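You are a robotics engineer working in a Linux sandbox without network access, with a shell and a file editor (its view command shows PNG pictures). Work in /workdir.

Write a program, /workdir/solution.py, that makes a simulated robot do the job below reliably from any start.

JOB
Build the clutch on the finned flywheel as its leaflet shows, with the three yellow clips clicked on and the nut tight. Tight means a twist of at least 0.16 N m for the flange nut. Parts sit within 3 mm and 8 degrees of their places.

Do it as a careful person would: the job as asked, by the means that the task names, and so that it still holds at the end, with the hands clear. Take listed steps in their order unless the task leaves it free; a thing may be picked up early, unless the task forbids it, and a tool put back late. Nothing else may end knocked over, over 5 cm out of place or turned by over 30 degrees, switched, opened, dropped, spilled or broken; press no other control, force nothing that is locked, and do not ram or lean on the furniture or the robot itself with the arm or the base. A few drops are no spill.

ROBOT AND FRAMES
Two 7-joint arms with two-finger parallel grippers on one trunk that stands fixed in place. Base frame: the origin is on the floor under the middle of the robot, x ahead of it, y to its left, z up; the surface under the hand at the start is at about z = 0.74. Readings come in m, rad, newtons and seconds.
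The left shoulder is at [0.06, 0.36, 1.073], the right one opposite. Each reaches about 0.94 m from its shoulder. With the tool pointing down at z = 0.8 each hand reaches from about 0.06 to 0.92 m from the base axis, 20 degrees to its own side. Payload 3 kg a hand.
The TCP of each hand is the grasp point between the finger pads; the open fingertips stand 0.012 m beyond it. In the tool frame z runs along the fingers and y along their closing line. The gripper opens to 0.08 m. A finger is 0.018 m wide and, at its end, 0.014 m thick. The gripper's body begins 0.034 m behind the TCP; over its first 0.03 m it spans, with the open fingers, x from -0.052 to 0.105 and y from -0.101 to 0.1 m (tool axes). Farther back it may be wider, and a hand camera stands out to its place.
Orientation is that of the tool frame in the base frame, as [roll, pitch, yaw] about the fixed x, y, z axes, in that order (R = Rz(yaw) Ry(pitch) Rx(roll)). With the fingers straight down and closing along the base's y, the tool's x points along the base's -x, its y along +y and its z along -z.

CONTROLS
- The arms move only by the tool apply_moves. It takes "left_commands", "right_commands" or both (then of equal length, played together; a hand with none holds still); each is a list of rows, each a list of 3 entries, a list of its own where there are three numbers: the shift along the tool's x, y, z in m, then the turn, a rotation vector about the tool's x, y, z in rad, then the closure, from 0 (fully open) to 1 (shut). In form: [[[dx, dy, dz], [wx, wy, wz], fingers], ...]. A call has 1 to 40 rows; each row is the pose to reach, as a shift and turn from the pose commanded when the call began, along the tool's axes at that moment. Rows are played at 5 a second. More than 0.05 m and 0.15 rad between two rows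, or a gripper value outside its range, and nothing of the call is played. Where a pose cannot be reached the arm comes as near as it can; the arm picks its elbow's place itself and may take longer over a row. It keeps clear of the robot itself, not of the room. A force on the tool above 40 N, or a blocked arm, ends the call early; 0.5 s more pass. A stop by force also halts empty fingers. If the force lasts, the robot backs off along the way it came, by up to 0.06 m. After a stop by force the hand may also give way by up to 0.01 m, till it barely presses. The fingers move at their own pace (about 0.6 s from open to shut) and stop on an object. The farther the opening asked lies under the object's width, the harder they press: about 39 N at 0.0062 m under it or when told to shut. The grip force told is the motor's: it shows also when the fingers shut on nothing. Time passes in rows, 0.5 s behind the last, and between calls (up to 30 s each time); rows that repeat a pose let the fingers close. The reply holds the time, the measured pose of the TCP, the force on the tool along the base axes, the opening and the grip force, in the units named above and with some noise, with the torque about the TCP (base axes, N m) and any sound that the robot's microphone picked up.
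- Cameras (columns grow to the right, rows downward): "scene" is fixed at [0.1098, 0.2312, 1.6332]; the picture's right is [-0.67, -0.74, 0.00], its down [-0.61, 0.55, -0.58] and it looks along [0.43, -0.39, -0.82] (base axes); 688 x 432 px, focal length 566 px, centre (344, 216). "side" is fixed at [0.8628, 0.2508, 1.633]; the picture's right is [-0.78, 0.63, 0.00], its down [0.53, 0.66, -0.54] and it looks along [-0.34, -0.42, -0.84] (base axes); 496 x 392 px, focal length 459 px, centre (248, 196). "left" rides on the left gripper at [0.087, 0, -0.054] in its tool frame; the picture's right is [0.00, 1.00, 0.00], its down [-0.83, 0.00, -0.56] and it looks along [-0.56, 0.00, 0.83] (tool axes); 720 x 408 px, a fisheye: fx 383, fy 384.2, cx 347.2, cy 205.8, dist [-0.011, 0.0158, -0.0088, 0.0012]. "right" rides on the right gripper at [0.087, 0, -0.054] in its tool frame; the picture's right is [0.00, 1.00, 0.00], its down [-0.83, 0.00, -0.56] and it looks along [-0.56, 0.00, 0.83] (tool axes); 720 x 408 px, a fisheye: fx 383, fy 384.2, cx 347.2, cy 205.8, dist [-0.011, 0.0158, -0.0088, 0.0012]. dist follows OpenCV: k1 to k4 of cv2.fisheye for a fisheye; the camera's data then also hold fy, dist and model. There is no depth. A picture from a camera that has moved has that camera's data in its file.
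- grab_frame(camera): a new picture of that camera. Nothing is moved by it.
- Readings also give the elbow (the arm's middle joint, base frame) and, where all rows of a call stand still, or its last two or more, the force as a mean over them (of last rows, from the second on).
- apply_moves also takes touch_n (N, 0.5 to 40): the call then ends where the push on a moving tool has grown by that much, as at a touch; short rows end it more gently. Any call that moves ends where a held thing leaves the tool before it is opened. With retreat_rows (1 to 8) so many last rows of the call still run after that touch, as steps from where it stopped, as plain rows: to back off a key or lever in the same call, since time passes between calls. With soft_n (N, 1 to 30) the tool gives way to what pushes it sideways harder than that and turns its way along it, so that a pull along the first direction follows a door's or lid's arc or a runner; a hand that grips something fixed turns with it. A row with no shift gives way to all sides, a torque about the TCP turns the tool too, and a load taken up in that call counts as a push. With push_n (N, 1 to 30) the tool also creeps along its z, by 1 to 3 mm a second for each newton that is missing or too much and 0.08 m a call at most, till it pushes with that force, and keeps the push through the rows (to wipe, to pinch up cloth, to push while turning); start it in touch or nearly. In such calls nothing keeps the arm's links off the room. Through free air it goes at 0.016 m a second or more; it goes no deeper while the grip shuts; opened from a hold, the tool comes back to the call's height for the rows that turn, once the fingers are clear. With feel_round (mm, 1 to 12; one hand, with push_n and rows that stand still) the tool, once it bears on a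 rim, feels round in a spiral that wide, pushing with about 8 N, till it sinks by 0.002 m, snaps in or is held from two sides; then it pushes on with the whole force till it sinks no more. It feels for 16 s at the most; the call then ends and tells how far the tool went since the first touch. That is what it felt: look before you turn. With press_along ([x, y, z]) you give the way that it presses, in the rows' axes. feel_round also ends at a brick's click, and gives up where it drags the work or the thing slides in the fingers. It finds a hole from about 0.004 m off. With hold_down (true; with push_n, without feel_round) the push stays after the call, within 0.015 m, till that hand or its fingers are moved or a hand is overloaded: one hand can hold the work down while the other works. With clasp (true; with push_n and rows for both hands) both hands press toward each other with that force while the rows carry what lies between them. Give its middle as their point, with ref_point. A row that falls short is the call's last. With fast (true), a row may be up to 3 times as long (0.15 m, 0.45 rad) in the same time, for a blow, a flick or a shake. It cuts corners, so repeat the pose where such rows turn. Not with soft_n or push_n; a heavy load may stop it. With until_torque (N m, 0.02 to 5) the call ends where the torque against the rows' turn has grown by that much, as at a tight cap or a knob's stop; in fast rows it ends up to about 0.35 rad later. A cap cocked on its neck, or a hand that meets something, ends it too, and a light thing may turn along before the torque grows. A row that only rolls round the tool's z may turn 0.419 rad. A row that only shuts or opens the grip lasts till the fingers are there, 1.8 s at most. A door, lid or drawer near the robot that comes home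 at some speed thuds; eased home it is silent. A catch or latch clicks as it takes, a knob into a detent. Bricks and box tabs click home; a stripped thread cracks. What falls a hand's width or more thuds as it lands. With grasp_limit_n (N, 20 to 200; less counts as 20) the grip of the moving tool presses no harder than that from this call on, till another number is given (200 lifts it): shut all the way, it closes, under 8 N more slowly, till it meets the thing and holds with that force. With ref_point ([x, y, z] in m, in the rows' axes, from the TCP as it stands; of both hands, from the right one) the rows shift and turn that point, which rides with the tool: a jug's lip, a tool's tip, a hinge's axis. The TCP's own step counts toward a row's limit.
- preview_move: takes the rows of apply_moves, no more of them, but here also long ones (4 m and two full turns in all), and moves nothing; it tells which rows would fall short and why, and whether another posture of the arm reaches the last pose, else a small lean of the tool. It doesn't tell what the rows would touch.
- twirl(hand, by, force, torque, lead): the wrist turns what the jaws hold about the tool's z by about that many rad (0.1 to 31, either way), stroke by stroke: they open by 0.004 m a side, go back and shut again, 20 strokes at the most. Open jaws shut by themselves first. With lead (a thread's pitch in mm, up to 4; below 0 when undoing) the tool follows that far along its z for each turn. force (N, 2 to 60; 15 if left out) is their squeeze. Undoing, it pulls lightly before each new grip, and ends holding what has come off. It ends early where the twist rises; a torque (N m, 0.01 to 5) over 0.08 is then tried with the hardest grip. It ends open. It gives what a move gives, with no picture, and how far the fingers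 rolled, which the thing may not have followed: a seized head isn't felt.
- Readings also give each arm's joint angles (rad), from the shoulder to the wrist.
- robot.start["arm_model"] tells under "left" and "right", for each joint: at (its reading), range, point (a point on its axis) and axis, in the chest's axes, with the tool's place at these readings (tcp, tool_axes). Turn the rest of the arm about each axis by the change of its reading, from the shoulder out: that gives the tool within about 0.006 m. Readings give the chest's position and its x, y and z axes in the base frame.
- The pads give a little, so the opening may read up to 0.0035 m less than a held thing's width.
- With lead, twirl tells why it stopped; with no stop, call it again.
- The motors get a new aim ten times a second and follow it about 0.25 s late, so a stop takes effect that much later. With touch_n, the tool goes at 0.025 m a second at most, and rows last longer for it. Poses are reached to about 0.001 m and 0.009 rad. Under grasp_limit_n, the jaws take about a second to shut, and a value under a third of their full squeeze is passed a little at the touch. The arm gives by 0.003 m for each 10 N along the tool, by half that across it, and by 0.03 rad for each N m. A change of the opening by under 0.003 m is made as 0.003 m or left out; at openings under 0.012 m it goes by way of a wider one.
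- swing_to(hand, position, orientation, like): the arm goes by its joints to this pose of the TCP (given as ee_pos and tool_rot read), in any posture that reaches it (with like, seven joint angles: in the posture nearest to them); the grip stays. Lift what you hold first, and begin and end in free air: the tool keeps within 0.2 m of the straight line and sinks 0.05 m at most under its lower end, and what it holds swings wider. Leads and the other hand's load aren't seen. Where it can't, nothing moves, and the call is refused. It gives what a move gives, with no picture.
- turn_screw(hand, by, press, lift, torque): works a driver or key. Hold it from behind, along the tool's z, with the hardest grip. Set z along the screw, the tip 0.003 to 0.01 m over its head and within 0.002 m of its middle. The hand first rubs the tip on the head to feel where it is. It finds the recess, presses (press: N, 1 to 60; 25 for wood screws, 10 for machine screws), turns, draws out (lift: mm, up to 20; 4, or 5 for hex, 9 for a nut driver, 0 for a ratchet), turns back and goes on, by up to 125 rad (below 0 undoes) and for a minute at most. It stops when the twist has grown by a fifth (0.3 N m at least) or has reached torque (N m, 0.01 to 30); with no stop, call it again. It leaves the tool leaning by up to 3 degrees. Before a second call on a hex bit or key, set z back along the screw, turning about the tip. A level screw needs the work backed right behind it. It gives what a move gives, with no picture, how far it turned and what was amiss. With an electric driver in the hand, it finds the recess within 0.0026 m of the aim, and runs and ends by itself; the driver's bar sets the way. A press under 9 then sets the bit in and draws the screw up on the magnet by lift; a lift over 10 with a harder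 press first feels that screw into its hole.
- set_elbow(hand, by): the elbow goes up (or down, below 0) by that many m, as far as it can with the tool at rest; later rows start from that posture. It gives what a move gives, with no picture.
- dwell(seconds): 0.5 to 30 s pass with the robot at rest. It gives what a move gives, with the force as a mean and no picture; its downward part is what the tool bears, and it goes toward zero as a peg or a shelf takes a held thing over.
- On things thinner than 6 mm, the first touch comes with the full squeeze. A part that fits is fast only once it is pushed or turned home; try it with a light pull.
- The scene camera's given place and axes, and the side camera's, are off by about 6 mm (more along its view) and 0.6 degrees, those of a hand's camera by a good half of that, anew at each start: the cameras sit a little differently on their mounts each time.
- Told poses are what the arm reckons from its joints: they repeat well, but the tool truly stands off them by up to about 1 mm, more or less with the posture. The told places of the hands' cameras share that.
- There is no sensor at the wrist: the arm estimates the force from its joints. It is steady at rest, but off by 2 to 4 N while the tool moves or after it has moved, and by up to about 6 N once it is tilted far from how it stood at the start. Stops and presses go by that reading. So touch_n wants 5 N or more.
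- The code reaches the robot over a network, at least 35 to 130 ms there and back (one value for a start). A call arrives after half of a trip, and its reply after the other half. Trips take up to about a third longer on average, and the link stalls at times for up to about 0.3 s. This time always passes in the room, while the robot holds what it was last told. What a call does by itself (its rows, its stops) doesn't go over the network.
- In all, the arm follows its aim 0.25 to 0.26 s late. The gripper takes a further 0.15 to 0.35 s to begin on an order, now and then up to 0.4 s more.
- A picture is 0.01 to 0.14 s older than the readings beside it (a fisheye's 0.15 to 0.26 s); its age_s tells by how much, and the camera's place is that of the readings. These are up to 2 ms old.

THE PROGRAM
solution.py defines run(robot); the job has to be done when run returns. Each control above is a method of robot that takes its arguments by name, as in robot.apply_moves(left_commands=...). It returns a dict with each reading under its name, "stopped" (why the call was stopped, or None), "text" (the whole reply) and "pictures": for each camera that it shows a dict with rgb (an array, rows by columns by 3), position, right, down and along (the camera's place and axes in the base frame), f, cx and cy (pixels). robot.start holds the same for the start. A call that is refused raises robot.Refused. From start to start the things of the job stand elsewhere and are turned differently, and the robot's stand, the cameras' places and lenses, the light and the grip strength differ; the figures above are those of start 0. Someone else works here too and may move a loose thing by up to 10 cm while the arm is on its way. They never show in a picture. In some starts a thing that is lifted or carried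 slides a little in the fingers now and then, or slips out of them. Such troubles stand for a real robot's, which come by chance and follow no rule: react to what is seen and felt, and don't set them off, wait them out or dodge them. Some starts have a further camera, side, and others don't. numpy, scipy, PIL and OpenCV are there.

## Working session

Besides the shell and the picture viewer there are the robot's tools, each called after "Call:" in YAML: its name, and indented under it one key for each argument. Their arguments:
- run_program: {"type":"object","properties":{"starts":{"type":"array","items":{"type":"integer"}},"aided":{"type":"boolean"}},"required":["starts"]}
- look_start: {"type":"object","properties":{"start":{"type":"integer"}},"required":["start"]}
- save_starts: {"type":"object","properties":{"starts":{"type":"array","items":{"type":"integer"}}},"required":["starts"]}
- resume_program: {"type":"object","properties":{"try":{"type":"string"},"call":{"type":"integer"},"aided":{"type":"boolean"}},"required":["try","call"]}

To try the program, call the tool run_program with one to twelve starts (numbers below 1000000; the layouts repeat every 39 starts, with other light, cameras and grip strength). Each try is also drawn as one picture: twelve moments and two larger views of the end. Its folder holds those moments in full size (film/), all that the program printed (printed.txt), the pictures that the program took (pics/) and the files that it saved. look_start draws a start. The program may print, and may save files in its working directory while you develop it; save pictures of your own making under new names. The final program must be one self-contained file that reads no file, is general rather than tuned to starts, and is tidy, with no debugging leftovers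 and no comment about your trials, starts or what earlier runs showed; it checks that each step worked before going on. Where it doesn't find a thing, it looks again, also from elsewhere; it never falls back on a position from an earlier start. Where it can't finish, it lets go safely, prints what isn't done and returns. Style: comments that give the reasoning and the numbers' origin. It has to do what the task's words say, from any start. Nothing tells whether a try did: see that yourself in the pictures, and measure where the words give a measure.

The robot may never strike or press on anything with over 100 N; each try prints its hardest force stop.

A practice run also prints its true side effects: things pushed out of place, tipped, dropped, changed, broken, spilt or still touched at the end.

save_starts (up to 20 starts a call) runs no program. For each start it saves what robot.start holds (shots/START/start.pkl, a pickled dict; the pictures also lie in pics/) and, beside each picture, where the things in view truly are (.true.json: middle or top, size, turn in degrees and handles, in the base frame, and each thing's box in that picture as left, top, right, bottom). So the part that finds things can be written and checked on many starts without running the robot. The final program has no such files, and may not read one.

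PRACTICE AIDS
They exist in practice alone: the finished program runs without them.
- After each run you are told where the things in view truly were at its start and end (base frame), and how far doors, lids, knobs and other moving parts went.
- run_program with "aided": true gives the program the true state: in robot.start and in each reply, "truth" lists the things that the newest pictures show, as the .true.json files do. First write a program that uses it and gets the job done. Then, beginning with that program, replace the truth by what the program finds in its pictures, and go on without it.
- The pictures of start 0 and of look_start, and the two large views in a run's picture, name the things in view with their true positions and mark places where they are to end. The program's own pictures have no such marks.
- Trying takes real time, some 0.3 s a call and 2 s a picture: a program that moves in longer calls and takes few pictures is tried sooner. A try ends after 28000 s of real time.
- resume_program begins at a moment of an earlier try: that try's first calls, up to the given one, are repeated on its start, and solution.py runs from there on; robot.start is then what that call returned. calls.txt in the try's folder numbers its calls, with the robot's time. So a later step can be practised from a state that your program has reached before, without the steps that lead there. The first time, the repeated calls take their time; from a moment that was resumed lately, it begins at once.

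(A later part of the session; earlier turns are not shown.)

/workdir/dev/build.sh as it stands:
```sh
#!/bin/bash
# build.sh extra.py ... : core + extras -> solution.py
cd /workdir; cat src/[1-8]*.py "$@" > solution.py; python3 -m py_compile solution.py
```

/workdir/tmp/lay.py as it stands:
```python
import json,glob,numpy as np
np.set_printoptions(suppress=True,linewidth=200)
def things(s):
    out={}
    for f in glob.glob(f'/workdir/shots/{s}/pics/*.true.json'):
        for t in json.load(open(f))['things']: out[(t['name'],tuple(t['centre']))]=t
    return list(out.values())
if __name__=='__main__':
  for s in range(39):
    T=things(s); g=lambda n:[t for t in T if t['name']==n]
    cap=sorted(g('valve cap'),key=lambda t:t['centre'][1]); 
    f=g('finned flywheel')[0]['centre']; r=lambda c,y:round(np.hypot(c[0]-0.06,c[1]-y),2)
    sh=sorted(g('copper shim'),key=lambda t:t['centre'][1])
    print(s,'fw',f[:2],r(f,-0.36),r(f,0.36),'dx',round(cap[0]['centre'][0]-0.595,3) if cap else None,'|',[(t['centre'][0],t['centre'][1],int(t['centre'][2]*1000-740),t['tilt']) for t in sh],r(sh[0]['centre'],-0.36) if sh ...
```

```bash
cd /workdir && dev/build.sh dev/trace.py && python3 tmp/lay.py 2>/dev/null | head -45; ls runs | tail -8
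```

```text
0 fw [0.431, -0.136] 0.43 0.62 dx 0.0 | [(0.594, 0.01, 7, 0), (0.591, 0.052, 11, 35), (0.595, 0.086, 16, 0)] 0.65 0.6
1 fw [0.654, -0.106] 0.65 0.75 dx 0.0 | [(0.595, -0.006, 16, 0), (0.595, 0.055, 7, 0), (0.595, 0.086, 16, 0)] 0.64 0.6
2 fw [0.468, -0.159] 0.45 0.66 dx 0.0 | [(0.595, -0.006, 16, 0), (0.595, 0.04, 16, 0), (0.595, 0.086, 16, 0)] 0.64 0.6
3 fw [0.636, -0.13] 0.62 0.76 dx 0.0 | [(0.595, -0.006, 16, 0), (0.595, 0.04, 16, 0), (0.595, 0.086, 16, 0)] 0.64 0.6
4 fw [0.629, -0.13] 0.61 0.75 dx 0.0 | [(0.595, -0.006, 16, 0), (0.595, 0.04, 16, 0), (0.595, 0.086, 16, 0)] 0.64 0.6
5 fw [0.611, -0.135] 0.6 0.74 dx 0.0 | [(0.595, -0.006, 16, 0), (0.597, 0.04, 16, 0), (0.595, 0.086, 16, 0)] 0.64 0.6
6 fw [0.628, -0.127] 0.61 0.75 dx 0.0 | [(0.595, -0.006, 16, 0), (0.6, 0.04, 16, 0), (0.595, 0.086, 16, 0)] 0.64 0.6
7 fw [0.633, -0.13] 0.62 0.75 dx 0.0 | [(0.601, 0.009, 7, 0), (0.595, 0.04, 16, 0), (0.595, 0.086, 16, 0)] 0.65 0.6
8 fw [0.575, -0.166] 0.55 0.74 dx 0.0 | [(0.598, -0.056, 16, 0), (0.591, 0.004, 7, 0), (0.595, 0.036, 16, 0)] 0.62 0.63
9 fw [0.784, -0.006] 0.81 0.81 dx 0.05 | [(0.645, -0.006, 16, 0), (0.645, 0.04, 16, 0), (0.645, 0.086, 16, 0)] 0.68 0.65
10 fw [0.643, -0.252] 0.59 0.85 dx 0.0 | [(0.59, -0.105, 16, 0), (0.6, -0.041, 7, 0), (0.595, -0.014, 16, 0)] 0.59 0.65
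11 fw [0.719, -0.23] 0.67 0.88 dx 0.05 | [(0.645, -0.056, 16, 0), (0.645, -0.01, 16, 0), (0.644, 0.021, 7, 0)] 0.66 0.68
12 fw [0.679, -0.15] 0.65 0.8 dx 0.05 | [(0.645, -0.006, 16, 0), (0.645, 0.04, 16, 0), (0.645, 0.086, 16, 0)] 0.68 0.65
13 fw [0.487, -0.302] 0.43 0.79 dx 0.05 | [(0.65, 0.006, 11, 35), (0.645, 0.04, 16, 0), (0.645, 0.086, 16, 0)] 0.69 0.65
14 fw [0.548, -0.263] 0.5 0.79 dx 0.05 | [(0.645, -0.106, 16, 0), (0.645, -0.06, 16, 0), (0.645, -0.014, 16, 0)] 0.64 0.69
15 fw [0.459, -0.076] 0.49 0.59 dx 0.0 | [(0.595, -0.006, 16, 0), (0.595, 0.04, 16, 0), (0.595, 0.086, 16, 0)] 0.64 0.6
16 fw [0.624, -0.105] 0.62 0.73 dx 0.1 | [(0.696, 0.009, 7, 0), (0.697, 0.054, 7, 0), (0.695, 0.086, 16, 0)] 0.74 0.69
17 fw [0.58, -0.146] 0.56 0.73 dx 0.05 | [(0.645, -0.006, 16, 0), (0.645, 0.04, 16, 0), (0.645, 0.086, 16, 0)] 0.68 0.65
18 fw [0.564, -0.082] 0.58 0.67 dx 0.1 | [(0.695, -0.006, 16, 0), (0.691, 0.029, 11, 35), (0.695, 0.086, 16, 0)] 0.73 0.69
19 fw [0.751, 0.176] 0.87 0.72 dx 0.0 | [(0.599, 0.008, 7, 0), (0.595, 0.04, 16, 0), (0.595, 0.086, 16, 0)] 0.65 0.6
20 fw [0.734, 0.008] 0.77 0.76 dx 0.0 | [(0.595, -0.006, 16, 0), (0.595, 0.04, 16, 0), (0.595, 0.086, 16, 0)] 0.64 0.6
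21 fw [0.729, -0.16] 0.7 0.85 dx 0.05 | [(0.645, -0.006, 16, 0), (0.645, 0.04, 16, 0), (0.645, 0.086, 16, 0)] 0.68 0.65
22 fw [0.748, -0.07] 0.75 0.81 dx 0.0 | [(0.596, -0.006, 16, 0), (0.595, 0.039, 16, 0), (0.595, 0.086, 16, 0)] 0.64 0.6
23 fw [0.551, -0.202] 0.52 0.75 dx 0.05 | [(0.645, -0.056, 16, 0), (0.645, -0.01, 16, 0), (0.645, 0.036, 16, 0)] 0.66 0.67
24 fw [0.705, -0.188] 0.67 0.85 dx 0.1 | [(0.695, -0.006, 16, 0), (0.695, 0.04, 16, 0), (0.695, 0.086, 16, 0)] 0.73 0.69
25 fw [0.574, -0.29] 0.52 0.83 dx 0.05 | [(0.645, -0.056, 16, 0), (0.645, -0.01, 16, 0), (0.645, 0.036, 16, 0)] 0.66 0.67
26 fw [0.739, -0.159] 0.71 0.85 dx 0.0 | [(0.595, -0.006, 16, 0), (0.595, 0.04, 16, 0), (0.595, 0.086, 16, 0)] 0.64 0.6
27 fw [0.667, -0.178] 0.63 0.81 dx 0.1 | [(0.695, -0.056, 16, 0), (0.695, -0.01, 16, 0), (0.695, 0.036, 16, 0)] 0.7 0.71
28 fw [0.638, -0.116] 0.63 0.75 dx 0.05 | [(0.645, -0.006, 16, 0), (0.645, 0.04, 16, 0), (0.645, 0.086, 16, 0)] 0.68 0.65
29 fw [0.651, -0.15] 0.63 0.78 dx 0.0 | [(0.595, -0.006, 16, 0), (0.592, 0.052, 11, 34), (0.589, 0.087, 16, 0)] 0.64 0.6
30 fw [0.681, -0.137] 0.66 0.8 dx 0.0 | [(0.595, -0.006, 16, 0), (0.595, 0.04, 16, 0), (0.595, 0.086, 16, 0)] 0.64 0.6
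31 fw [0.535, -0.126] 0.53 0.68 dx 0.0 | [(0.595, -0.006, 16, 0), (0.595, 0.04, 16, 0), (0.595, 0.086, 16, 0)] 0.64 0.6
32 fw [0.66, -0.128] 0.64 0.77 dx 0.0 | [(0.595, -0.006, 16, 0), (0.595, 0.04, 16, 0), (0.595, 0.086, 16, 0)] 0.64 0.6
33 fw [0.446, -0.098] 0.47 0.6 dx 0.0 | [(0.595, -0.006, 16, 0), (0.595, 0.04, 16, 0), (0.595, 0.086, 16, 0)] 0.64 0.6
34 fw [0.491, -0.025] 0.55 0.58 dx 0.0 | [(0.595, -0.006, 16, 0), (0.595, 0.04, 16, 0), (0.595, 0.086, 16, 0)] 0.64 0.6
35 fw [0.64, -0.267] 0.59 0.85 dx None | [(0.745, -0.056, 16, 0), (0.745, -0.01, 16, 0), (0.745, 0.036, 16, 0)] 0.75 0.76
36 fw [0.634, -0.139] 0.62 0.76 dx 0.1 | [(0.695, -0.006, 16, 0), (0.695, 0.04, 16, 0), (0.693, 0.063, 7, 0)] 0.73 0.7
37 fw [0.425, -0.024] 0.5 0.53 dx 0.0 | [(0.595, -0.006, 16, 0), (0.595, 0.04, 16, 0), (0.595, 0.086, 16, 0)] 0.64 0.6
38 fw [0.456, -0.062] 0.5 0.58 dx 0.0 | [(0.59, 0.008, 7, 0), (0.595, 0.04, 16, 0), (0.595, 0.086, 16, 0)] 0.65 0.6
022_start46
023_start40
024_start42
024_start43
025_start42
025_start43
026_start40
027_start40
```

View /workdir/start0/pics/000_scene.png

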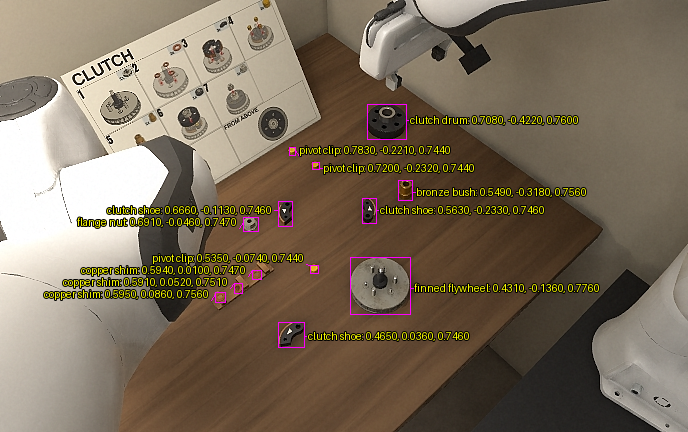

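Call:
run_program:
  starts: [41,44]
  aided: true

```text
start 41: the program ran to its end; ended at 1284 s after 1155 calls; force stops 2, the hardest at 51 N; side effects: none; picture: runs/028_start41/film.png
truly, at the start (base frame, m): finned flywheel middle [0.468, -0.159, 0.776], turned 91.0 degrees; copper shim middle [0.595, 0.086, 0.756], turned -90.0 degrees; clutch shoe middle [0.701, -0.121, 0.746], turned -144.0 degrees; copper shim middle [0.595, 0.04, 0.756], turned -90.0 degrees; clutch shoe middle [0.71, 0.044, 0.746], turned 3.0 degrees; copper shim middle [0.595, -0.006, 0.756], turned -90.0 degrees; clutch shoe middle [0.503, 0.004, 0.746], turned 69.0 degrees; bronze bush middle [0.732, -0.302, 0.756], turned 49.0 degrees; clutch drum middle [0.619, -0.305, 0.76], turned 158.0 degrees; pivot clip middle [0.777, -0.02, 0.744], turned -159.0 degrees; pivot clip middle [0.55, -0.48, 0.744], turned -125.0 degrees; pivot clip middle [0.64, -0.048, 0.744], turned 156.0 degrees; flange nut middle [0.617, -0.148, 0.747], turned 117.0 degrees; valve cap middle [0.595, 0.281, 0.751], turned -90.0 degrees; inlet strainer middle [0.68, 0.32, 0.766], turned -90.0 degrees; air chamber middle [0.76, 0.32, 0.777], turned -90.0 degrees
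truly, at the end (base frame, m): finned flywheel middle [0.517, -0.218, 0.776], turned 85.0 degrees; copper shim middle [0.531, -0.198, 0.761], turned 90.0 degrees; clutch shoe middle [0.516, -0.196, 0.768], turned 57.0 degrees; copper shim middle [0.528, -0.241, 0.761], turned -62.0 degrees; clutch shoe middle [0.537, -0.228, 0.768], turned -63.0 degrees; copper shim middle [0.492, -0.216, 0.761], turned -162.0 degrees; clutch shoe middle [0.498, -0.23, 0.768], turned 176.0 degrees; bronze bush middle [0.517, -0.218, 0.786], turned 16.0 degrees; clutch drum middle [0.518, -0.218, 0.782], turned 163.0 degrees; pivot clip middle [0.531, -0.197, 0.778], turned 123.0 degrees; pivot clip middle [0.491, -0.216, 0.778], turned 160.0 degrees; flange nut middle [0.517, -0.218, 0.813], turned -30.0 degrees; valve cap middle [0.595, 0.353, 0.751], turned -90.0 degrees; valve cap middle [0.595, 0.425, 0.751], turned -90.0 degrees; valve cap middle [0.595, 0.281, 0.751], turned -90.0 degrees; inlet strainer middle [0.68, 0.32, 0.766], turned -90.0 degrees
Setback 1: the flywheel is not where it was.
Setback 2: the shim did not go onto its pin.
Setback 3: the clip is not where it was.
Setback 4: the nut is not on the stud.
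Setback 5: the flywheel is not to be seen.
Setback 6: the flywheel is not to be seen.
Setback 7: the flywheel is not to be seen.
Setback 8: the flywheel is not to be seen.
Setback 9: the flywheel is not to be seen.
Setback 10: the flywheel is not to be seen.
Setback 11: the flywheel is not to be seen.
Setback 12: the flywheel is not to be seen.
Setback 13: the flywheel is not to be seen.
Setback 14: the flywheel is not to be seen.
Given up, as the flywheel is not to be seen. Not done: 1 x nut.

start 44: the program ran to its end; ended at 1269 s after 1027 calls; force stops 2, the hardest at 40 N; side effects: none; picture: runs/028_start44/film.png
truly, at the start (base frame, m): finned flywheel middle [0.611, -0.134, 0.776], turned 2.0 degrees; copper shim middle [0.595, 0.086, 0.756], turned -90.0 degrees; clutch shoe middle [0.492, 0.102, 0.746], turned -123.0 degrees; copper shim middle [0.597, 0.041, 0.756], turned -84.0 degrees; clutch shoe middle [0.457, -0.094, 0.746], turned -85.0 degrees; copper shim middle [0.595, -0.006, 0.756], turned -90.0 degrees; clutch shoe middle [0.772, 0.186, 0.746], turned -19.0 degrees; bronze bush middle [0.729, 0.01, 0.756], turned -130.0 degrees; clutch drum middle [0.617, -0.292, 0.76], turned -80.0 degrees; pivot clip middle [0.493, -0.274, 0.744], turned 78.0 degrees; pivot clip middle [0.727, -0.112, 0.744], turned 171.0 degrees; pivot clip middle [0.727, -0.401, 0.744], turned 5.0 degrees; flange nut middle [0.683, -0.041, 0.747], turned 100.0 degrees; valve cap middle [0.595, 0.281, 0.751], turned -90.0 degrees; inlet strainer middle [0.68, 0.32, 0.766], turned -90.0 degrees; valve cap middle [0.595, 0.353, 0.751], turned -90.0 degrees
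truly, at the end (base frame, m): finned flywheel middle [0.612, -0.133, 0.776], turned 2.0 degrees; copper shim middle [0.611, -0.108, 0.761], turned -161.0 degrees; clutch shoe middle [0.605, -0.154, 0.768], turned -147.0 degrees; copper shim middle [0.635, -0.145, 0.761], turned 69.0 degrees; clutch shoe middle [0.598, -0.116, 0.768], turned 93.0 degrees; copper shim middle [0.59, -0.147, 0.761], turned -59.0 degrees; clutch shoe middle [0.634, -0.13, 0.768], turned -27.0 degrees; bronze bush middle [0.613, -0.133, 0.786], turned -139.0 degrees; clutch drum middle [0.612, -0.134, 0.787], turned -67.0 degrees; pivot clip middle [0.635, -0.145, 0.778], turned -142.0 degrees; pivot clip middle [0.591, -0.147, 0.778], turned -131.0 degrees; flange nut middle [0.683, -0.041, 0.747], turned 100.0 degrees; valve cap middle [0.595, 0.353, 0.751], turned -90.0 degrees; valve cap middle [0.595, 0.425, 0.751], turned -90.0 degrees; valve cap middle [0.595, 0.281, 0.751], turned -90.0 degrees; inlet strainer middle [0.68, 0.32, 0.766], turned -90.0 degrees
Setback 1: the jaws closed to 0.0 mm on the clip.
Setback 2: the flywheel is not where it was.
Setback 3: the flywheel is not where it was.
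Setback 4: the flywheel is not where it was.
Setback 5: the flywheel is not to be seen.
Setback 6: the flywheel is not to be seen.
Setback 7: the flywheel is not where it was.
Setback 8: the flywheel is not where it was.
Setback 9: the flywheel is not where it was.
Setback 10: the flywheel is not where it was.
Setback 11: the flywheel is not to be seen.
Setback 12: the flywheel is not where it was.
Setback 13: the flywheel is not to be seen.
Setback 14: the flywheel is not to be seen.
Given up, as the flywheel is not to be seen. Not done: 1 x drum, 1 x nut.
```

```bash
cd /workdir && grep -v ' \. [lr] \|look ->' runs/028_start41/log.txt | cut -c1-200 | head -150
```

```text
   0     0  prepare 
   0     0   survey 
  40    41    map_out -> None
  40    41   survey -> fw [ 469.5 -158.5    0. ] y60.0 t0.00; drum [ 620. -304.]; bush [ 735. -301.]; shoe [503.   6.]; shoe [711.  45.]; shoe [ 702. -121.]; nut [ 618. -147.]; clip [778. -19.]; clip 
  46    52    find_rest -> [595.7  -5.2  15. ] y0.0 t0.00 m0.95 TRUTH-est [-1. -1.  0.] tilt 0
  46    52    find_rest -> [595.5  40.7  15. ] y0.0 t0.00 m0.97 TRUTH-est [-0. -1.  0.] tilt 0
  46    52    find_rest -> [595.5  86.9  15. ] y0.0 t0.00 m0.79 TRUTH-est [-0. -1.  0.] tilt 0
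  46    52   look_at_shims -> [593.4  30.9  -0. ] y89.1 t0.00
  50    57       truth new finned flywheel [0.517, -0.218, 0.776] 91.0 0
  50    57  PRINT Setback 1: the flywheel is not where it was.
  50    57  prepare 
  50    57   survey 
  90    98    map_out -> None
  90    98   survey -> fw [ 518.1 -216.9    0. ] y60.0 t0.00; drum [ 620. -304.]; bush [ 733. -302.]; shoe [503.   6.]; shoe [712.  45.]; shoe [ 702. -121.]; nut [ 618. -147.]; clip [779. -19.]; clip 
  96   109    find_rest -> [595.9  -5.   15. ] y0.0 t0.00 m0.97 TRUTH-est [-1. -1.  0.] tilt 0
  96   109    find_rest -> [595.7  41.1  15. ] y0.0 t0.00 m1.00 TRUTH-est [-1. -1.  0.] tilt 0
  96   109    find_rest -> [595.7  87.4  15. ] y0.0 t0.00 m0.94 TRUTH-est [-1. -1.  0.] tilt 0
  96   109   look_at_shims -> [593.4  30.9  -0. ] y89.1 t0.00
 100   114   locate -> flywheel [ 517.7 -217.    -0. ] y60.5 t0.00 m0.75 TRUTH-est [-1. -1. -0.] tilt 0
 109   127  prepare -> right fw [ 516.9 -217.6    0.2] y60.6 t0.00 m0.77 mount [ 1.6  0.6 -2.8]
 109   127  mount ======== shim
 109   127   examine shim [595.9  -5.   15. ] y0.0 t0.00 right yaw 1.56 lean 0.00 feel 1
 112   132    locate -> shim [595.1  -5.4  15. ] y0.0 t0.00 m1.00 TRUTH-est [-0. -1.  0.] tilt 0
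 112   132   take shim [595.1  -5.4  15. ] y0.0 t0.00 right yaw 1.56 lean 0.00 feel 1
 123   144        truth new copper shim [0.595, -0.006, 0.771] -90.0 0
 123   144    load shim [ 5.4 -0.1 12.6] shift [-0.2 -0.1 -0.2] tilt 0.00 m0.95 TRUTH-est [-0. -1.  0.] tilt 0
 123   144   line_up 
 127   148    load shim [ 5.4 -0.1 12.7] shift [-0.   0.   0.1] tilt 0.01 m0.90 TRUTH-est [-0. -1.  0.] tilt 0
 127   148    measure_flywheel -> [ 516.9 -217.5    0.4] y60.9 t0.00 m0.81
 134   154    load shim [ 5.2 -0.1 12.7] shift [-0.2  0.  -0. ] tilt 0.01 m0.95 TRUTH-est [-1. -0. -0.] tilt 0
 134   154    measure_flywheel -> [ 516.7 -217.5    0.5] y60.7 t0.00 m0.98
 138   157    load shim [ 5.2 -0.1 12.8] shift [ 0.  -0.1  0. ] tilt 0.01 m0.95 TRUTH-est [-1. -0.  0.] tilt 0
 138   157    measure_flywheel -> [ 516.6 -217.5    0.5] y60.7 t0.00 m0.93
 142   159    load shim [ 5.2 -0.1 12.8] shift [-0.  0.  0.] tilt 0.01 m0.95 TRUTH-est [-1. -0.  0.] tilt 0
 142   159    measure_flywheel -> [ 516.7 -217.5    0.5] y60.6 t0.00 m0.96
 142   159   line_up -> goal [ 496.5 -217.6   33.3] off [-0.3 -0.1 22.6]
 143   161   lower -> 3.1
 143   161  PRINT Setback 2: the shim did not go onto its pin.
 144   162  put_down shim
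 149   173  prepare 
 149   173   survey 
 154   180        truth new copper shim [0.479, -0.12, 0.741] 141.0 0
 189   216    map_out -> None
 189   216   survey -> fw [ 516.  -217.8    0.2] y60.0 t0.00; drum [ 618. -305.]; bush [ 732. -302.]; shoe [502.   5.]; shoe [710.  45.]; shoe [ 701. -122.]; nut [ 616. -148.]; clip [640. -48.]; clip 
 195   226    find_rest -> [595.1  40.3  15.2] y0.0 t0.00 m0.98 TRUTH-est [-0. -0.  0.] tilt 0
 195   226    find_rest -> [595.1  86.5  15.2] y0.0 t0.00 m0.94 TRUTH-est [-0. -0.  0.] tilt 0
 201   231    find_rest -> [ 479.4 -120.3    0.2] y0.0 t0.00 m1.00 TRUTH-est [-0.  0.  0.] tilt 0
 201   231   look_at_shims -> [593.4  30.9  -0. ] y89.1 t0.00
 205   236   locate -> flywheel [ 516.6 -217.5    0.2] y59.8 t0.00 m0.76 TRUTH-est [-1. -0. -0.] tilt 0
 205   236  prepare -> right fw [ 516.6 -217.5    0.2] y59.8 t0.00 m0.76 mount [ 1.6  0.6 -2.8]
 205   236  mount ======== shim
 205   236   examine shim [ 479.4 -120.3    0.2] y0.0 t0.00 right yaw -1.05 lean 0.00 feel 1
 208   240    locate -> shim [ 479.  -120.4    0.2] y0.0 t0.00 m1.00 TRUTH-est [-0.  0.  0.] tilt 0
 208   240   take shim [ 479.  -120.4    0.2] y0.0 t0.00 right yaw -1.05 lean 0.00 feel 1
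 219   252        truth new copper shim [0.479, -0.12, 0.756] 142.0 0
 219   252    load shim [ 0.  -0.  12.4] shift [-0.2 -0.  -0.1] tilt 0.00 m1.00 TRUTH-est [-1.  0.  0.] tilt 0
 219   252   line_up 
 223   257    load shim [ 0.  -0.1 12.5] shift [-0.  -0.1  0.1] tilt 0.01 m0.89 TRUTH-est [-0.  0. -0.] tilt 0
 223   257    measure_flywheel -> [ 516.5 -218.     0.3] y60.0 t0.00 m0.80
 229   262    load shim [-0.1 -0.  12.5] shift [-0.1  0.  -0. ] tilt 0.01 m0.95 TRUTH-est [-0.  0.  0.] tilt 0
 229   262    measure_flywheel -> [ 516.5 -217.8    0.5] y60.6 t0.00 m0.97
 233   265    load shim [-0.1 -0.1 12.5] shift [-0. -0.  0.] tilt 0.00 m0.95 TRUTH-est [-1.  0.  0.] tilt 0
 233   265    measure_flywheel -> [ 516.6 -217.6    0.6] y61.0 t0.00 m0.96
 236   267    load shim [-0.1 -0.  12.5] shift [ 0.  0. -0.] tilt 0.01 m0.95 TRUTH-est [-0. -0.  0.] tilt 0
 236   267    measure_flywheel -> [ 516.6 -217.5    0.4] y61.0 t0.00 m0.94
 236   267   line_up -> goal [ 491.1 -218.    33. ] off [ 0.4  0.1 22.5]
 237   268   lower -> 0.5
 239   271   inspect 
 242   273        truth new copper shim [0.49, -0.218, 0.761] -158.0 0
 242   273    measure_flywheel -> [ 516.7 -217.5    0.1] y60.8 t0.00 m0.76
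 242   273   inspect -> shim [-12.7  22.1  20. ] y-0.0 m0.92
 242   273  mount ======== shim
 242   273   examine shim [595.1  40.3  15.2] y0.0 t0.00 right yaw 1.56 lean 0.00 feel 1
 245   277    locate -> shim [595.2  40.6  15.2] y0.0 t0.00 m1.00 TRUTH-est [-0. -1.  0.] tilt 0
 245   277   take shim [595.2  40.6  15.2] y0.0 t0.00 right yaw 1.56 lean 0.00 feel 1
 256   288        truth new copper shim [0.595, 0.04, 0.771] -90.0 0
 256   288    load shim [ 6.4 -0.1 12.3] shift [-0.2 -0.1 -0.1] tilt 0.00 m1.00 TRUTH-est [-0. -0. -0.] tilt 0
 256   288   line_up 
 260   293    load shim [ 6.5 -0.1 12.3] shift [0.1 0.  0. ] tilt 0.01 m0.95 TRUTH-est [ 0. -1. -0.] tilt 0
 260   293    measure_flywheel -> [ 516.6 -217.8    0.5] y60.5 t0.00 m0.88
 265   297    load shim [ 6.4 -0.1 12.4] shift [-0.1 -0.1  0. ] tilt 0.01 m0.95 TRUTH-est [ 0. -1. -0.] tilt 0
 265   297    measure_flywheel -> [ 516.4 -217.5    0.3] y60.5 t0.00 m0.94
 269   299    load shim [ 6.3 -0.2 12.4] shift [-0.1 -0.   0. ] tilt 0.01 m0.95 TRUTH-est [-0. -1.  0.] tilt 0
 269   299    measure_flywheel -> [ 516.7 -217.6    0.3] y60.1 t0.00 m0.96
 269   299   line_up -> goal [ 526.  -234.2   32.8] off [ 0.1  0.4 22.5]
 270   301   lower -> -0.3
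 272   304   inspect 
 275   306        truth new copper shim [0.529, -0.24, 0.761] -58.0 0
 275   306    measure_flywheel -> [ 516.7 -217.6    0.4] y60.8 t0.00 m0.92
 275   306   inspect -> shim [-12.7 -22.   20. ] y-0.0 m0.85
 275   306  mount ======== shim
 275   306   examine shim [595.1  86.5  15.2] y0.0 t0.00 right yaw 1.56 lean 0.00 feel 1
 278   309    locate -> shim [595.5  86.5  15.2] y0.0 t0.00 m1.00 TRUTH-est [-0. -0.  0.] tilt 0
 278   309   take shim [595.5  86.5  15.2] y0.0 t0.00 right yaw 1.56 lean 0.00 feel 1
 289   321        truth new copper shim [0.595, 0.086, 0.771] -90.0 0
 289   321    load shim [ 6.2 -0.1 12.5] shift [ 0.  -0.1  0.1] tilt 0.01 m0.95 TRUTH-est [ 0. -1.  0.] tilt 0
 289   321   line_up 
 293   328    load shim [ 6.1 -0.1 12.6] shift [-0.1  0.   0.1] tilt 0.01 m1.00 TRUTH-est [-1.  0. -0.] tilt 0
 293   328    measure_flywheel -> [ 516.4 -217.4    0.3] y60.6 t0.00 m0.89
 298   332    load shim [ 6.  -0.1 12.6] shift [-0.1  0.  -0. ] tilt 0.01 m0.95 TRUTH-est [ 0.  0. -0.] tilt 0
 298   332    measure_flywheel -> [ 516.3 -217.6    0.6] y60.2 t0.00 m0.88
 298   332   line_up -> goal [ 529.5 -201.6   33.2] off [-0.1  0.2 22.7]
 299   334   lower -> -0.0
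 301   336   inspect 
 304   338        truth new copper shim [0.528, -0.196, 0.761] 96.0 0
 304   338    measure_flywheel -> [ 516.1 -218.1    0.1] y60.9 t0.00 m0.77
 304   338   inspect -> shim [25.3  0.1 20. ] y-0.0 m0.88
 304   338  mount ======== shoe
 304   338   examine shoe [707.7 -98.9   0.2] y-144.5 t0.00 right yaw 1.18 lean 0.00 feel 0
 307   343    locate -> shoe [707.8 -98.8   0.2] y-144.1 t0.00 m0.98 TRUTH-est [ 0.  0. -0.] tilt 0
 307   343   take shoe [707.8 -98.8   0.2] y-144.1 t0.00 right yaw 1.19 lean 0.00 feel 0
 317   354        truth new clutch shoe [0.702, -0.121, 0.761] -144.0 1
 317   354    load shoe [-0.8  1.4 16.2] shift [ 0.6 -0.1 -0.6] tilt 0.02 m0.97 TRUTH-est [ 1.  1. -1.] tilt 1
 317   354   line_up 
 321   360    load shoe [-0.8  1.4 16.2] shift [ 0.1 -0.  -0. ] tilt 0.01 m0.94 TRUTH-est [-0. -1. -1.] tilt 1
 321   360    measure_flywheel -> [ 516.  -217.6    0.3] y60.5 t0.00 m0.83
 326   365    load shoe [-0.8  1.4 16.2] shift [-0. -0. -0.] tilt 0.01 m0.93 TRUTH-est [ 0. -2. -0.] tilt 0
 326   365    measure_flywheel -> [ 516.  -217.7    0.4] y60.2 t0.00 m0.93
 326   365   line_up -> goal [ 511.6 -193.4   38.1] off [-0.1  0.2 21.3]
 327   367   lower -> 0.3
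 329   370   inspect 
 332   372        truth new clutch shoe [0.513, -0.195, 0.768] 61.0 0
 332   372    measure_flywheel -> [ 516.4 -217.9    0.4] y60.5 t0.00 m0.79
 332   372   inspect -> shoe [ 0.5 -0.2 21.5] y0.9 m0.88
 332   372  mount ======== shoe
 332   372   examine shoe [508.8 -17.9   0.2] y70.1 t0.00 right yaw 1.78 lean 0.00 feel 0
 335   378    locate -> shoe [509.5 -17.6   0.2] y69.6 t0.00 m1.00 TRUTH-est [ 0. -1. -0.] tilt 0
 335   378   take shoe [509.5 -17.6   0.2] y69.6 t0.00 right yaw 1.77 lean 0.00 feel 0
 345   388        truth new clutch shoe [0.504, 0.004, 0.761] 70.0 0
 345   388    load shoe [ 0.5 -1.6 17. ] shift [-0.  -0.2 -0.5] tilt 0.01 m0.99 TRUTH-est [ 0. -2. -1.] tilt 0
 345   388   line_up 
 349   395    load shoe [ 0.6 -1.6 16.9] shift [ 0.1  0.  -0.1] tilt 0.01 m0.97 TRUTH-est [ 1.  0. -1.] tilt 0
 349   395    measure_flywheel -> [ 516.1 -217.8    0.2] y60.6 t0.00 m0.89
 356   400    load shoe [ 0.5 -1.6 17. ] shift [-0.1  0.   0. ] tilt 0.01 m0.83 TRUTH-est [ 0.  0. -0.] tilt 0
 356   400    measure_flywheel -> [ 516.  -217.9    0.1] y60.4 t0.00 m0.71
 360   403    load shoe [ 0.6 -1.6 16.9] shift [ 0.1  0.  -0.1] tilt 0.01 m0.86 TRUTH-est [ 0. -0. -0.] tilt 0
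 360   403    measure_flywheel -> [ 516.2 -217.9    0.2] y60.3 t0.00 m0.68
 364   405    load shoe [ 0.6 -1.6 16.9] shift [-0.  0.  0.] tilt 0.01 m0.85 TRUTH-est [-0.  0. -1.] tilt 1
 364   405    measure_flywheel -> [ 516.  -218.     0.2] y60.3 t0.00 m0.71
 364   405   line_up -> goal [ 497.4 -234.1   38.7] off [ 0.1  0.3 21.3]
 365   408   lower -> -0.5
 367   410   inspect 
 370   412        truth new clutch shoe [0.497, -0.232, 0.768] -180.0 0
 370   412    measure_flywheel -> [ 515.6 -217.9    0.3] y60.1 t0.00 m0.81
 370   412   inspect -> shoe [ 0.1 -0.  21.5] y120.1 m0.88
 370   412  mount ======== shoe
 370   412   examine shoe [692.2  29.4   0.2] y2.7 t0.00 right yaw 0.61 lean 0.00 feel 0
 373   419    locate -> shoe [692.8  29.4   0.2] y3.5 t0.00 m0.99 TRUTH-est [-1. -1. -0.] tilt 0
 373   419   take shoe [692.8  29.4   0.2] y3.5 t0.00 right yaw 0.62 lean 0.00 feel 0
 383   429        truth new clutch shoe [0.71, 0.044, 0.761] 3.0 0
```

View /workdir/runs/028_start41/film.png

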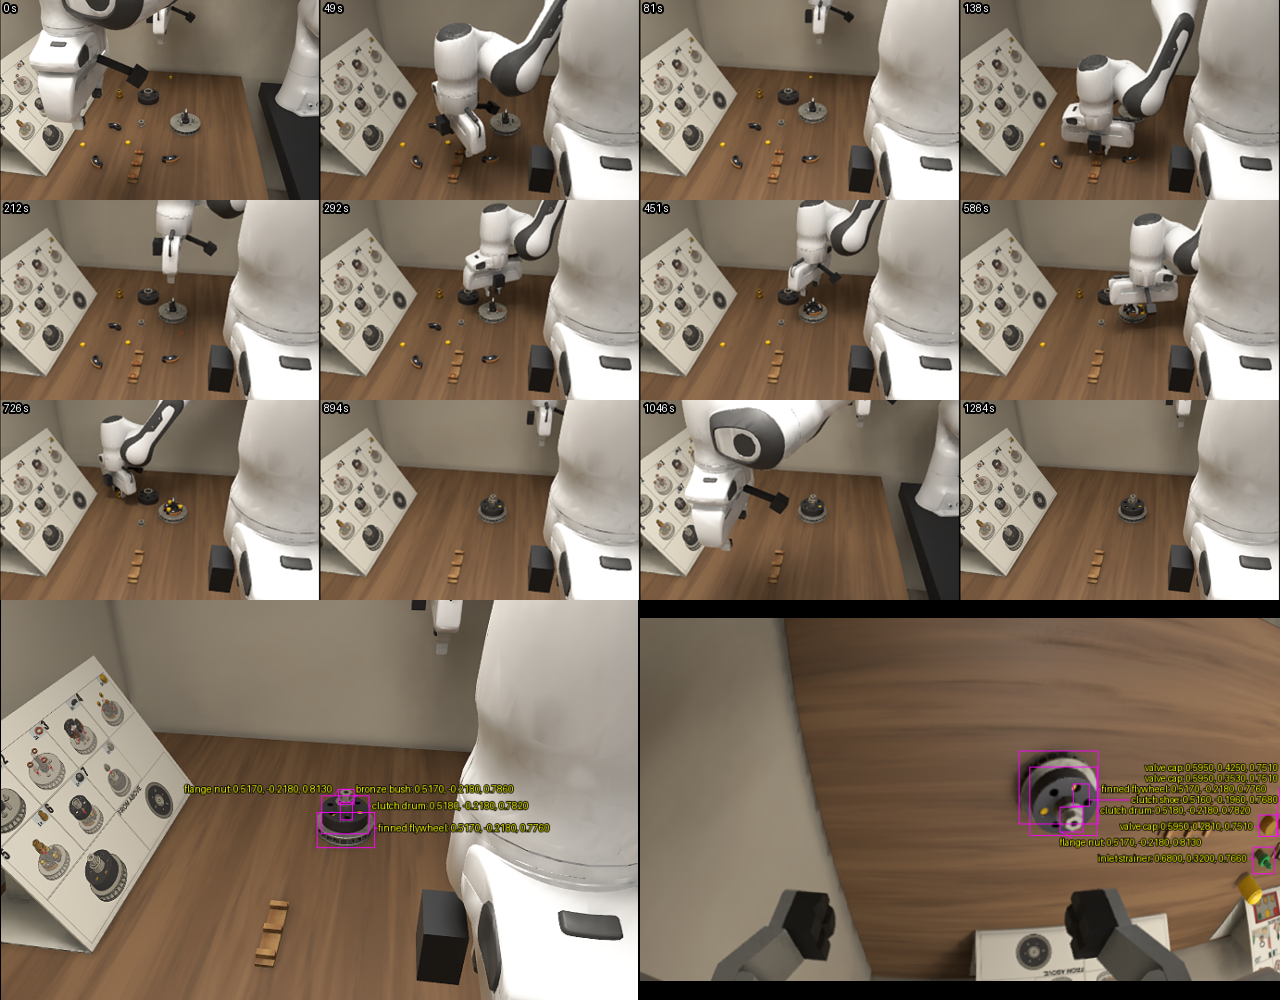

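```bash
cd /workdir && grep -v ' \. [lr] \|look ->\|measure_flywheel\|  load ' runs/028_start41/log.txt | cut -c1-170 | awk '$1>383 && $1<790' | head -90; awk '$1>=742 && $1<=790' runs/028_start41/log.txt | cut -c1-190
```

```text
 402   445   line_up -> goal [ 540.4 -226.5   37.9] off [-0.2  0.1 20.6]
 403   448   lower -> 0.2
 405   450   inspect 
 408   452        truth new clutch shoe [0.537, -0.226, 0.768] -60.0 0
 408   452   inspect -> shoe [ 0.2  0.3 21.5] y-119.6 m0.90
 408   452  mount ======== clip
 408   452   examine clip [640.1 -48.5   0.2] y0.0 t0.00 right yaw -0.26 lean 0.00 feel 0
 411   455    locate -> clip [640.7 -48.2   0.2] y0.0 t0.00 m0.97 TRUTH-est [-1.  0. -1.] tilt 0
 411   455   take clip [640.7 -48.2   0.2] y0.0 t0.00 right yaw -0.26 lean 0.00 feel 0
 421   466        truth new pivot clip [0.64, -0.048, 0.76] 156.0 0
 421   466   line_up 
 437   479   line_up -> goal [ 490.  -218.3   47.9] off [0.  0.2 8.8]
 438   481   lower -> 1.1
 442   486   inspect 
 445   488   inspect -> clip [-12.9  22.   33.8] y-0.0 m0.97
 445   488  mount ======== clip
 445   488   fetch clip
 445   488    examine clip [ 549.7 -480.     0.2] y-0.0 t0.00 right yaw -1.57 lean 0.15 feel 0
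 448   492  PRINT Setback 3: the clip is not where it was.
 448   492  prepare 
 448   492   survey 
 489   536    map_out -> None
 489   536   survey -> fw [ 515.7 -217.5    0.2] y60.0 t0.00; drum [ 618. -305.]; bush [ 732. -302.]; nut [ 616. -148.]; clip [776. -20.]; clip [ 550. -480.]
 489   536   look_at_shims -> [593.4  30.9  -0. ] y89.1 t0.00
 493   545   locate -> flywheel [ 515.8 -218.2    0.3] y59.6 t0.00 m0.69 TRUTH-est [ 0.  0. -0.] tilt 0
 493   545  prepare -> right fw [ 515.8 -218.2    0.3] y59.6 t0.00 m0.69 mount [ 1.6  0.6 -2.8]
 493   545  mount ======== clip
 493   545   fetch clip
 493   545    examine clip [ 549.8 -479.7    0.2] y-0.0 t0.00 right yaw -1.57 lean 0.15 feel 0
 496   550     locate -> clip [ 550.3 -479.7    0.2] y-0.0 t0.00 m1.00 TRUTH-est [-0. -0. -1.] tilt 0
 496   550    take clip [ 550.3 -479.7    0.2] y-0.0 t0.00 right yaw -1.57 lean 0.15 feel 0
 506   560         truth new pivot clip [0.55, -0.478, 0.759] -125.0 0
 506   560    put_down clip
 512   572  mount ======== clip
 512   572   examine clip [ 480.  -120.     0.2] y0.0 t0.00 right yaw -1.31 lean 0.00 feel 0
 515   575        truth new pivot clip [0.48, -0.119, 0.744] -95.0 0
 515   575    locate -> clip [ 479.7 -118.8    0.2] y0.0 t0.00 m0.94 TRUTH-est [ 0. -0. -1.] tilt 0
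 515   575   take clip [ 479.7 -118.8    0.2] y0.0 t0.00 right yaw -1.31 lean 0.00 feel 0
 525   584        truth new pivot clip [0.479, -0.12, 0.759] -95.0 0
 525   584   line_up 
 534   597   line_up -> goal [ 528.4 -239.6   48.6] off [ 0.2 -0.3  9.2]
 535   599   lower -> 1.0
 539   605   inspect 
 542   607   inspect -> clip [-12.7 -22.2  33.8] y-0.0 m0.94
 542   607  mount ======== clip
 542   607   fetch clip
 542   607    examine clip [776.3 -20.2   0.2] y0.0 t0.00 right yaw 0.00 lean 0.30 feel 0
 545   612     locate -> clip [777.3 -19.9   0.2] y0.0 t0.00 m1.00 TRUTH-est [-0. -0. -1.] tilt 0
 545   612    take clip [777.3 -19.9   0.2] y0.0 t0.00 right yaw 0.00 lean 0.30 feel 0
 555   622         truth new pivot clip [0.772, -0.02, 0.759] -160.0 0
 555   622    put_down clip
 561   634  mount ======== clip
 561   634   examine clip [ 480.  -120.     0.2] y0.0 t0.00 right yaw -1.31 lean 0.00 feel 0
 566   640    locate -> clip [ 479.  -118.6    0.2] y0.0 t0.00 m0.94 TRUTH-est [-0. -0. -1.] tilt 0
 566   640   take clip [ 479.  -118.6    0.2] y0.0 t0.00 right yaw -1.31 lean 0.00 feel 0
 576   650   line_up 
 593   662   line_up -> goal [ 529.  -196.3   48.4] off [-0.3  0.2  8.8]
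 594   665   lower -> 1.1
 598   672   inspect 
 602   675   inspect -> clip [25.5  0.1 33.8] y-0.0 m1.00
 602   675  mount ======== bush
 602   675   close_shoes 
 622   717   examine bush [ 731.5 -302.2    0.2] y-0.0 t0.00 right yaw 0.79 lean 0.00 feel 0
 625   720    locate -> bush [ 732.8 -301.9    0.2] y-0.0 t0.00 m0.75 TRUTH-est [-1. -0. -0.] tilt 0
 625   720   take bush [ 732.8 -301.9    0.2] y-0.0 t0.00 right yaw 0.79 lean 0.00 feel 0
 635   730        truth new bronze bush [0.732, -0.302, 0.771] 49.0 0
 635   730   line_up 
 645   739   line_up -> goal [ 516.3 -217.    58.8] off [-0.3  0.1 45.8]
 646   743   lower -> 1.4
 648   746   inspect 
 651   748   inspect -> bush [-0.1 -0.  30. ] y0.0 m0.58
 651   748  mount ======== drum
 651   748   examine drum [ 617.7 -304.6    0.2] y37.7 t0.00 right yaw 0.13 lean 0.00 feel 0
 654   750    locate -> drum [ 618.5 -304.6    0.3] y37.7 t0.00 m0.70 TRUTH-est [ 0. -0.  0.] tilt 0
 654   750   take drum [ 618.5 -304.6    0.3] y37.7 t0.00 right yaw 0.13 lean 0.00 feel 0
 664   760        truth new clutch drum [0.619, -0.305, 0.774] 158.0 0
 664   760   line_up 
 678   771   line_up -> goal [ 517.2 -216.3   60.8] off [-0.2 -0.2 53.4]
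 679   774   lower -> 18.0
 683   782   inspect 
 687   785   inspect -> drum [ 0.1 -0.  22. ] y-12.2 m0.74
 687   785  mount ======== nut
 687   785   examine nut [ 615.8 -147.8    0.2] y-1.0 t0.00 right yaw 3.65 lean 0.00 feel 0
 690   791    locate -> nut [ 616.9 -147.8    0.2] y-2.7 t0.00 m0.94 TRUTH-est [ 0. -0. -0.] tilt 0
 690   791   take nut [ 616.9 -147.8    0.2] y-2.7 t0.00 right yaw 3.62 lean 0.00 feel 0
 700   802        truth new flange nut [0.617, -0.148, 0.762] 116.0 0
 700   802   line_up 
 719   816   line_up -> goal [ 516.5 -216.4   79.1] off [-0.4 -0.1 14. ]
 720   818   lower -> 8.0
 725   826   measure_nut -> [ 517.3 -216.5   70.1] y91.4 t0.00 m0.93 TRUTH-est [-1. -0. -1.] tilt 0
 742   854   . r [ 518.  -217.3   84.7] o18.5 F [0.7, -0.4, -2.8] Tz -0.16 e-228  
 743   855   . r [ 518.  -217.3   84.7] o29.4 F [0.9, -1.4, -2.8] Tz -0.14 e-228  
 744   858   . r [ 517.7 -216.6   84.3] o29.4 F [0.5, 0.0, -0.5] Tz -0.18 e-314  
 746   859        truth new copper shim [0.532, -0.197, 0.761] 91.0 0
 746   859        truth new clutch shoe [0.517, -0.196, 0.768] 57.0 0
 746   859        truth new copper shim [0.493, -0.215, 0.761] -161.0 0
 746   859    look -> pic 167 yaw 3.16 lean -0.00 elbow [ 0.22 -0.31  1.35]
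 746   859   measure_nut -> [ 517.6 -217.3   66.5] y90.3 t0.00 m0.73 TRUTH-est [ 0. -1.  0.] tilt 0
 747   860   . r [ 517.9 -217.9   84.3] o29.4 F [0.7, 0.5, -0.6] Tz -0.16 e-314  
 748   861   . r [ 517.8 -218.1   84.3] o18.5 F [0.8, 0.4, -0.6] Tz -0.11 e-316  
 749   864   . r [ 517.2 -218.6   83.3] o18.5 F [-1.2, -3.8, -3.9] Tz -0.28 e-227  
 750   866   . r [ 517.1 -217.3   83.3] o29.4 F [-1.5, -1.4, -3.6] Tz -0.12 e-227  
 751   869   . r [ 517.1 -217.6   82.7] o29.4 F [0.7, -0.2, -4.0] Tz -0.23 e-316  
 753   870    look -> pic 168 yaw 3.15 lean 0.00 elbow [ 0.22 -0.32  1.35]
 753   870  PRINT Setback 4: the nut is not on the stud.
 754   871  . r [ 516.8 -217.2   96.5] o29.4 F [0.4, -0.5, -3.8] Tz -0.14 e-318  
 754   871  prepare 
 754   871   survey 
 755   875    . r [ 380.1 -359.8  309.7] o29.4 F [-0.4, 0.1, -1.4] Tz -0.1 e-358 swing 
 756   876    . l [380.  360.2 310.2] o80.1 F [0.5, 0.6, -0.1] Tz -0.11 e360  
 757   878    . l [370.1 169.1 250.4] o80.1 F [1.2, 1.2, -0.6] Tz -0.1 e391 swing 
 759   879    look -> pic 169 yaw 0.00 lean 0.00 elbow [0.   0.39 1.39]
 760   880    . l [510.1 169.8 250.3] o80.1 F [-0.2, 0.5, -0.3] Tz 0.01 e338 swing 
 762   882    look -> pic 170 yaw -0.00 lean -0.00 elbow [0.12 0.34 1.39]
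 763   883    . l [639.9 170.  250.6] o80.1 F [1.2, 0.4, 0.3] Tz -0.14 e309 swing 
 765   884    look -> pic 171 yaw -0.00 lean -0.00 elbow [0.22 0.31 1.36]
 766   886    . l [769.9 170.5 250.4] o80.1 F [0.2, 0.5, -1.4] Tz -0.05 e290 swing 
 768   887    look -> pic 172 yaw -0.00 lean -0.00 elbow [0.31 0.29 1.27]
 769   890    . l [380.  360.3 310. ] o80.1 F [0.3, 1.2, -1.4] Tz -0.1 e362 swing 
 770   892    . r [ 380.3 -359.7  309.7] o80.1 F [0.6, 0.2, -1.2] Tz -0.07 e-359  
 771   893    . r [ 370.3 -350.   250.5] o80.1 F [-0.7, 1.1, -2.6] Tz -0.16 e-360 swing 
 773   894    look -> pic 173 yaw 0.00 lean -0.00 elbow [-0.07 -0.36  1.37]
 774   897    . r [ 509.7 -350.2  250.3] o80.1 F [0.0, -0.6, -1.5] Tz -0.33 e-357 swing 
 776   898    look -> pic 174 yaw 0.00 lean -0.00 elbow [ 0.08 -0.36  1.4 ]
 777   899    . r [ 639.7 -349.7  250.2] o80.1 F [0.8, -1.8, -2.8] Tz -0.2 e-357 swing 
 779   900    look -> pic 175 yaw 0.00 lean -0.00 elbow [ 0.2  -0.36  1.37]
 780   902    . r [ 769.9 -350.1  250.6] o80.1 F [0.2, -0.1, -1.6] Tz -0.04 e-357 swing 
 782   903    look -> pic 176 yaw 0.00 lean -0.00 elbow [ 0.3  -0.36  1.29]
 783   905    . r [769.7 -88.9 249.8] o80.1 F [1.1, -1.7, -2.0] Tz -0.17 e-260 swing 
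 785   906    look -> pic 177 yaw 0.00 lean -0.00 elbow [ 0.32 -0.26  1.24]
 786   908    . r [640.4 -89.5 250.7] o80.1 F [-0.8, 1.0, -1.9] Tz -0.18 e-283 swing 
 788   909    look -> pic 178 yaw 0.00 lean 0.00 elbow [ 0.23 -0.28  1.34]
 789   911    . r [510.  -90.1 250.1] o80.1 F [0.1, 0.0, -1.7] Tz -0.26 e-313 swing 
```

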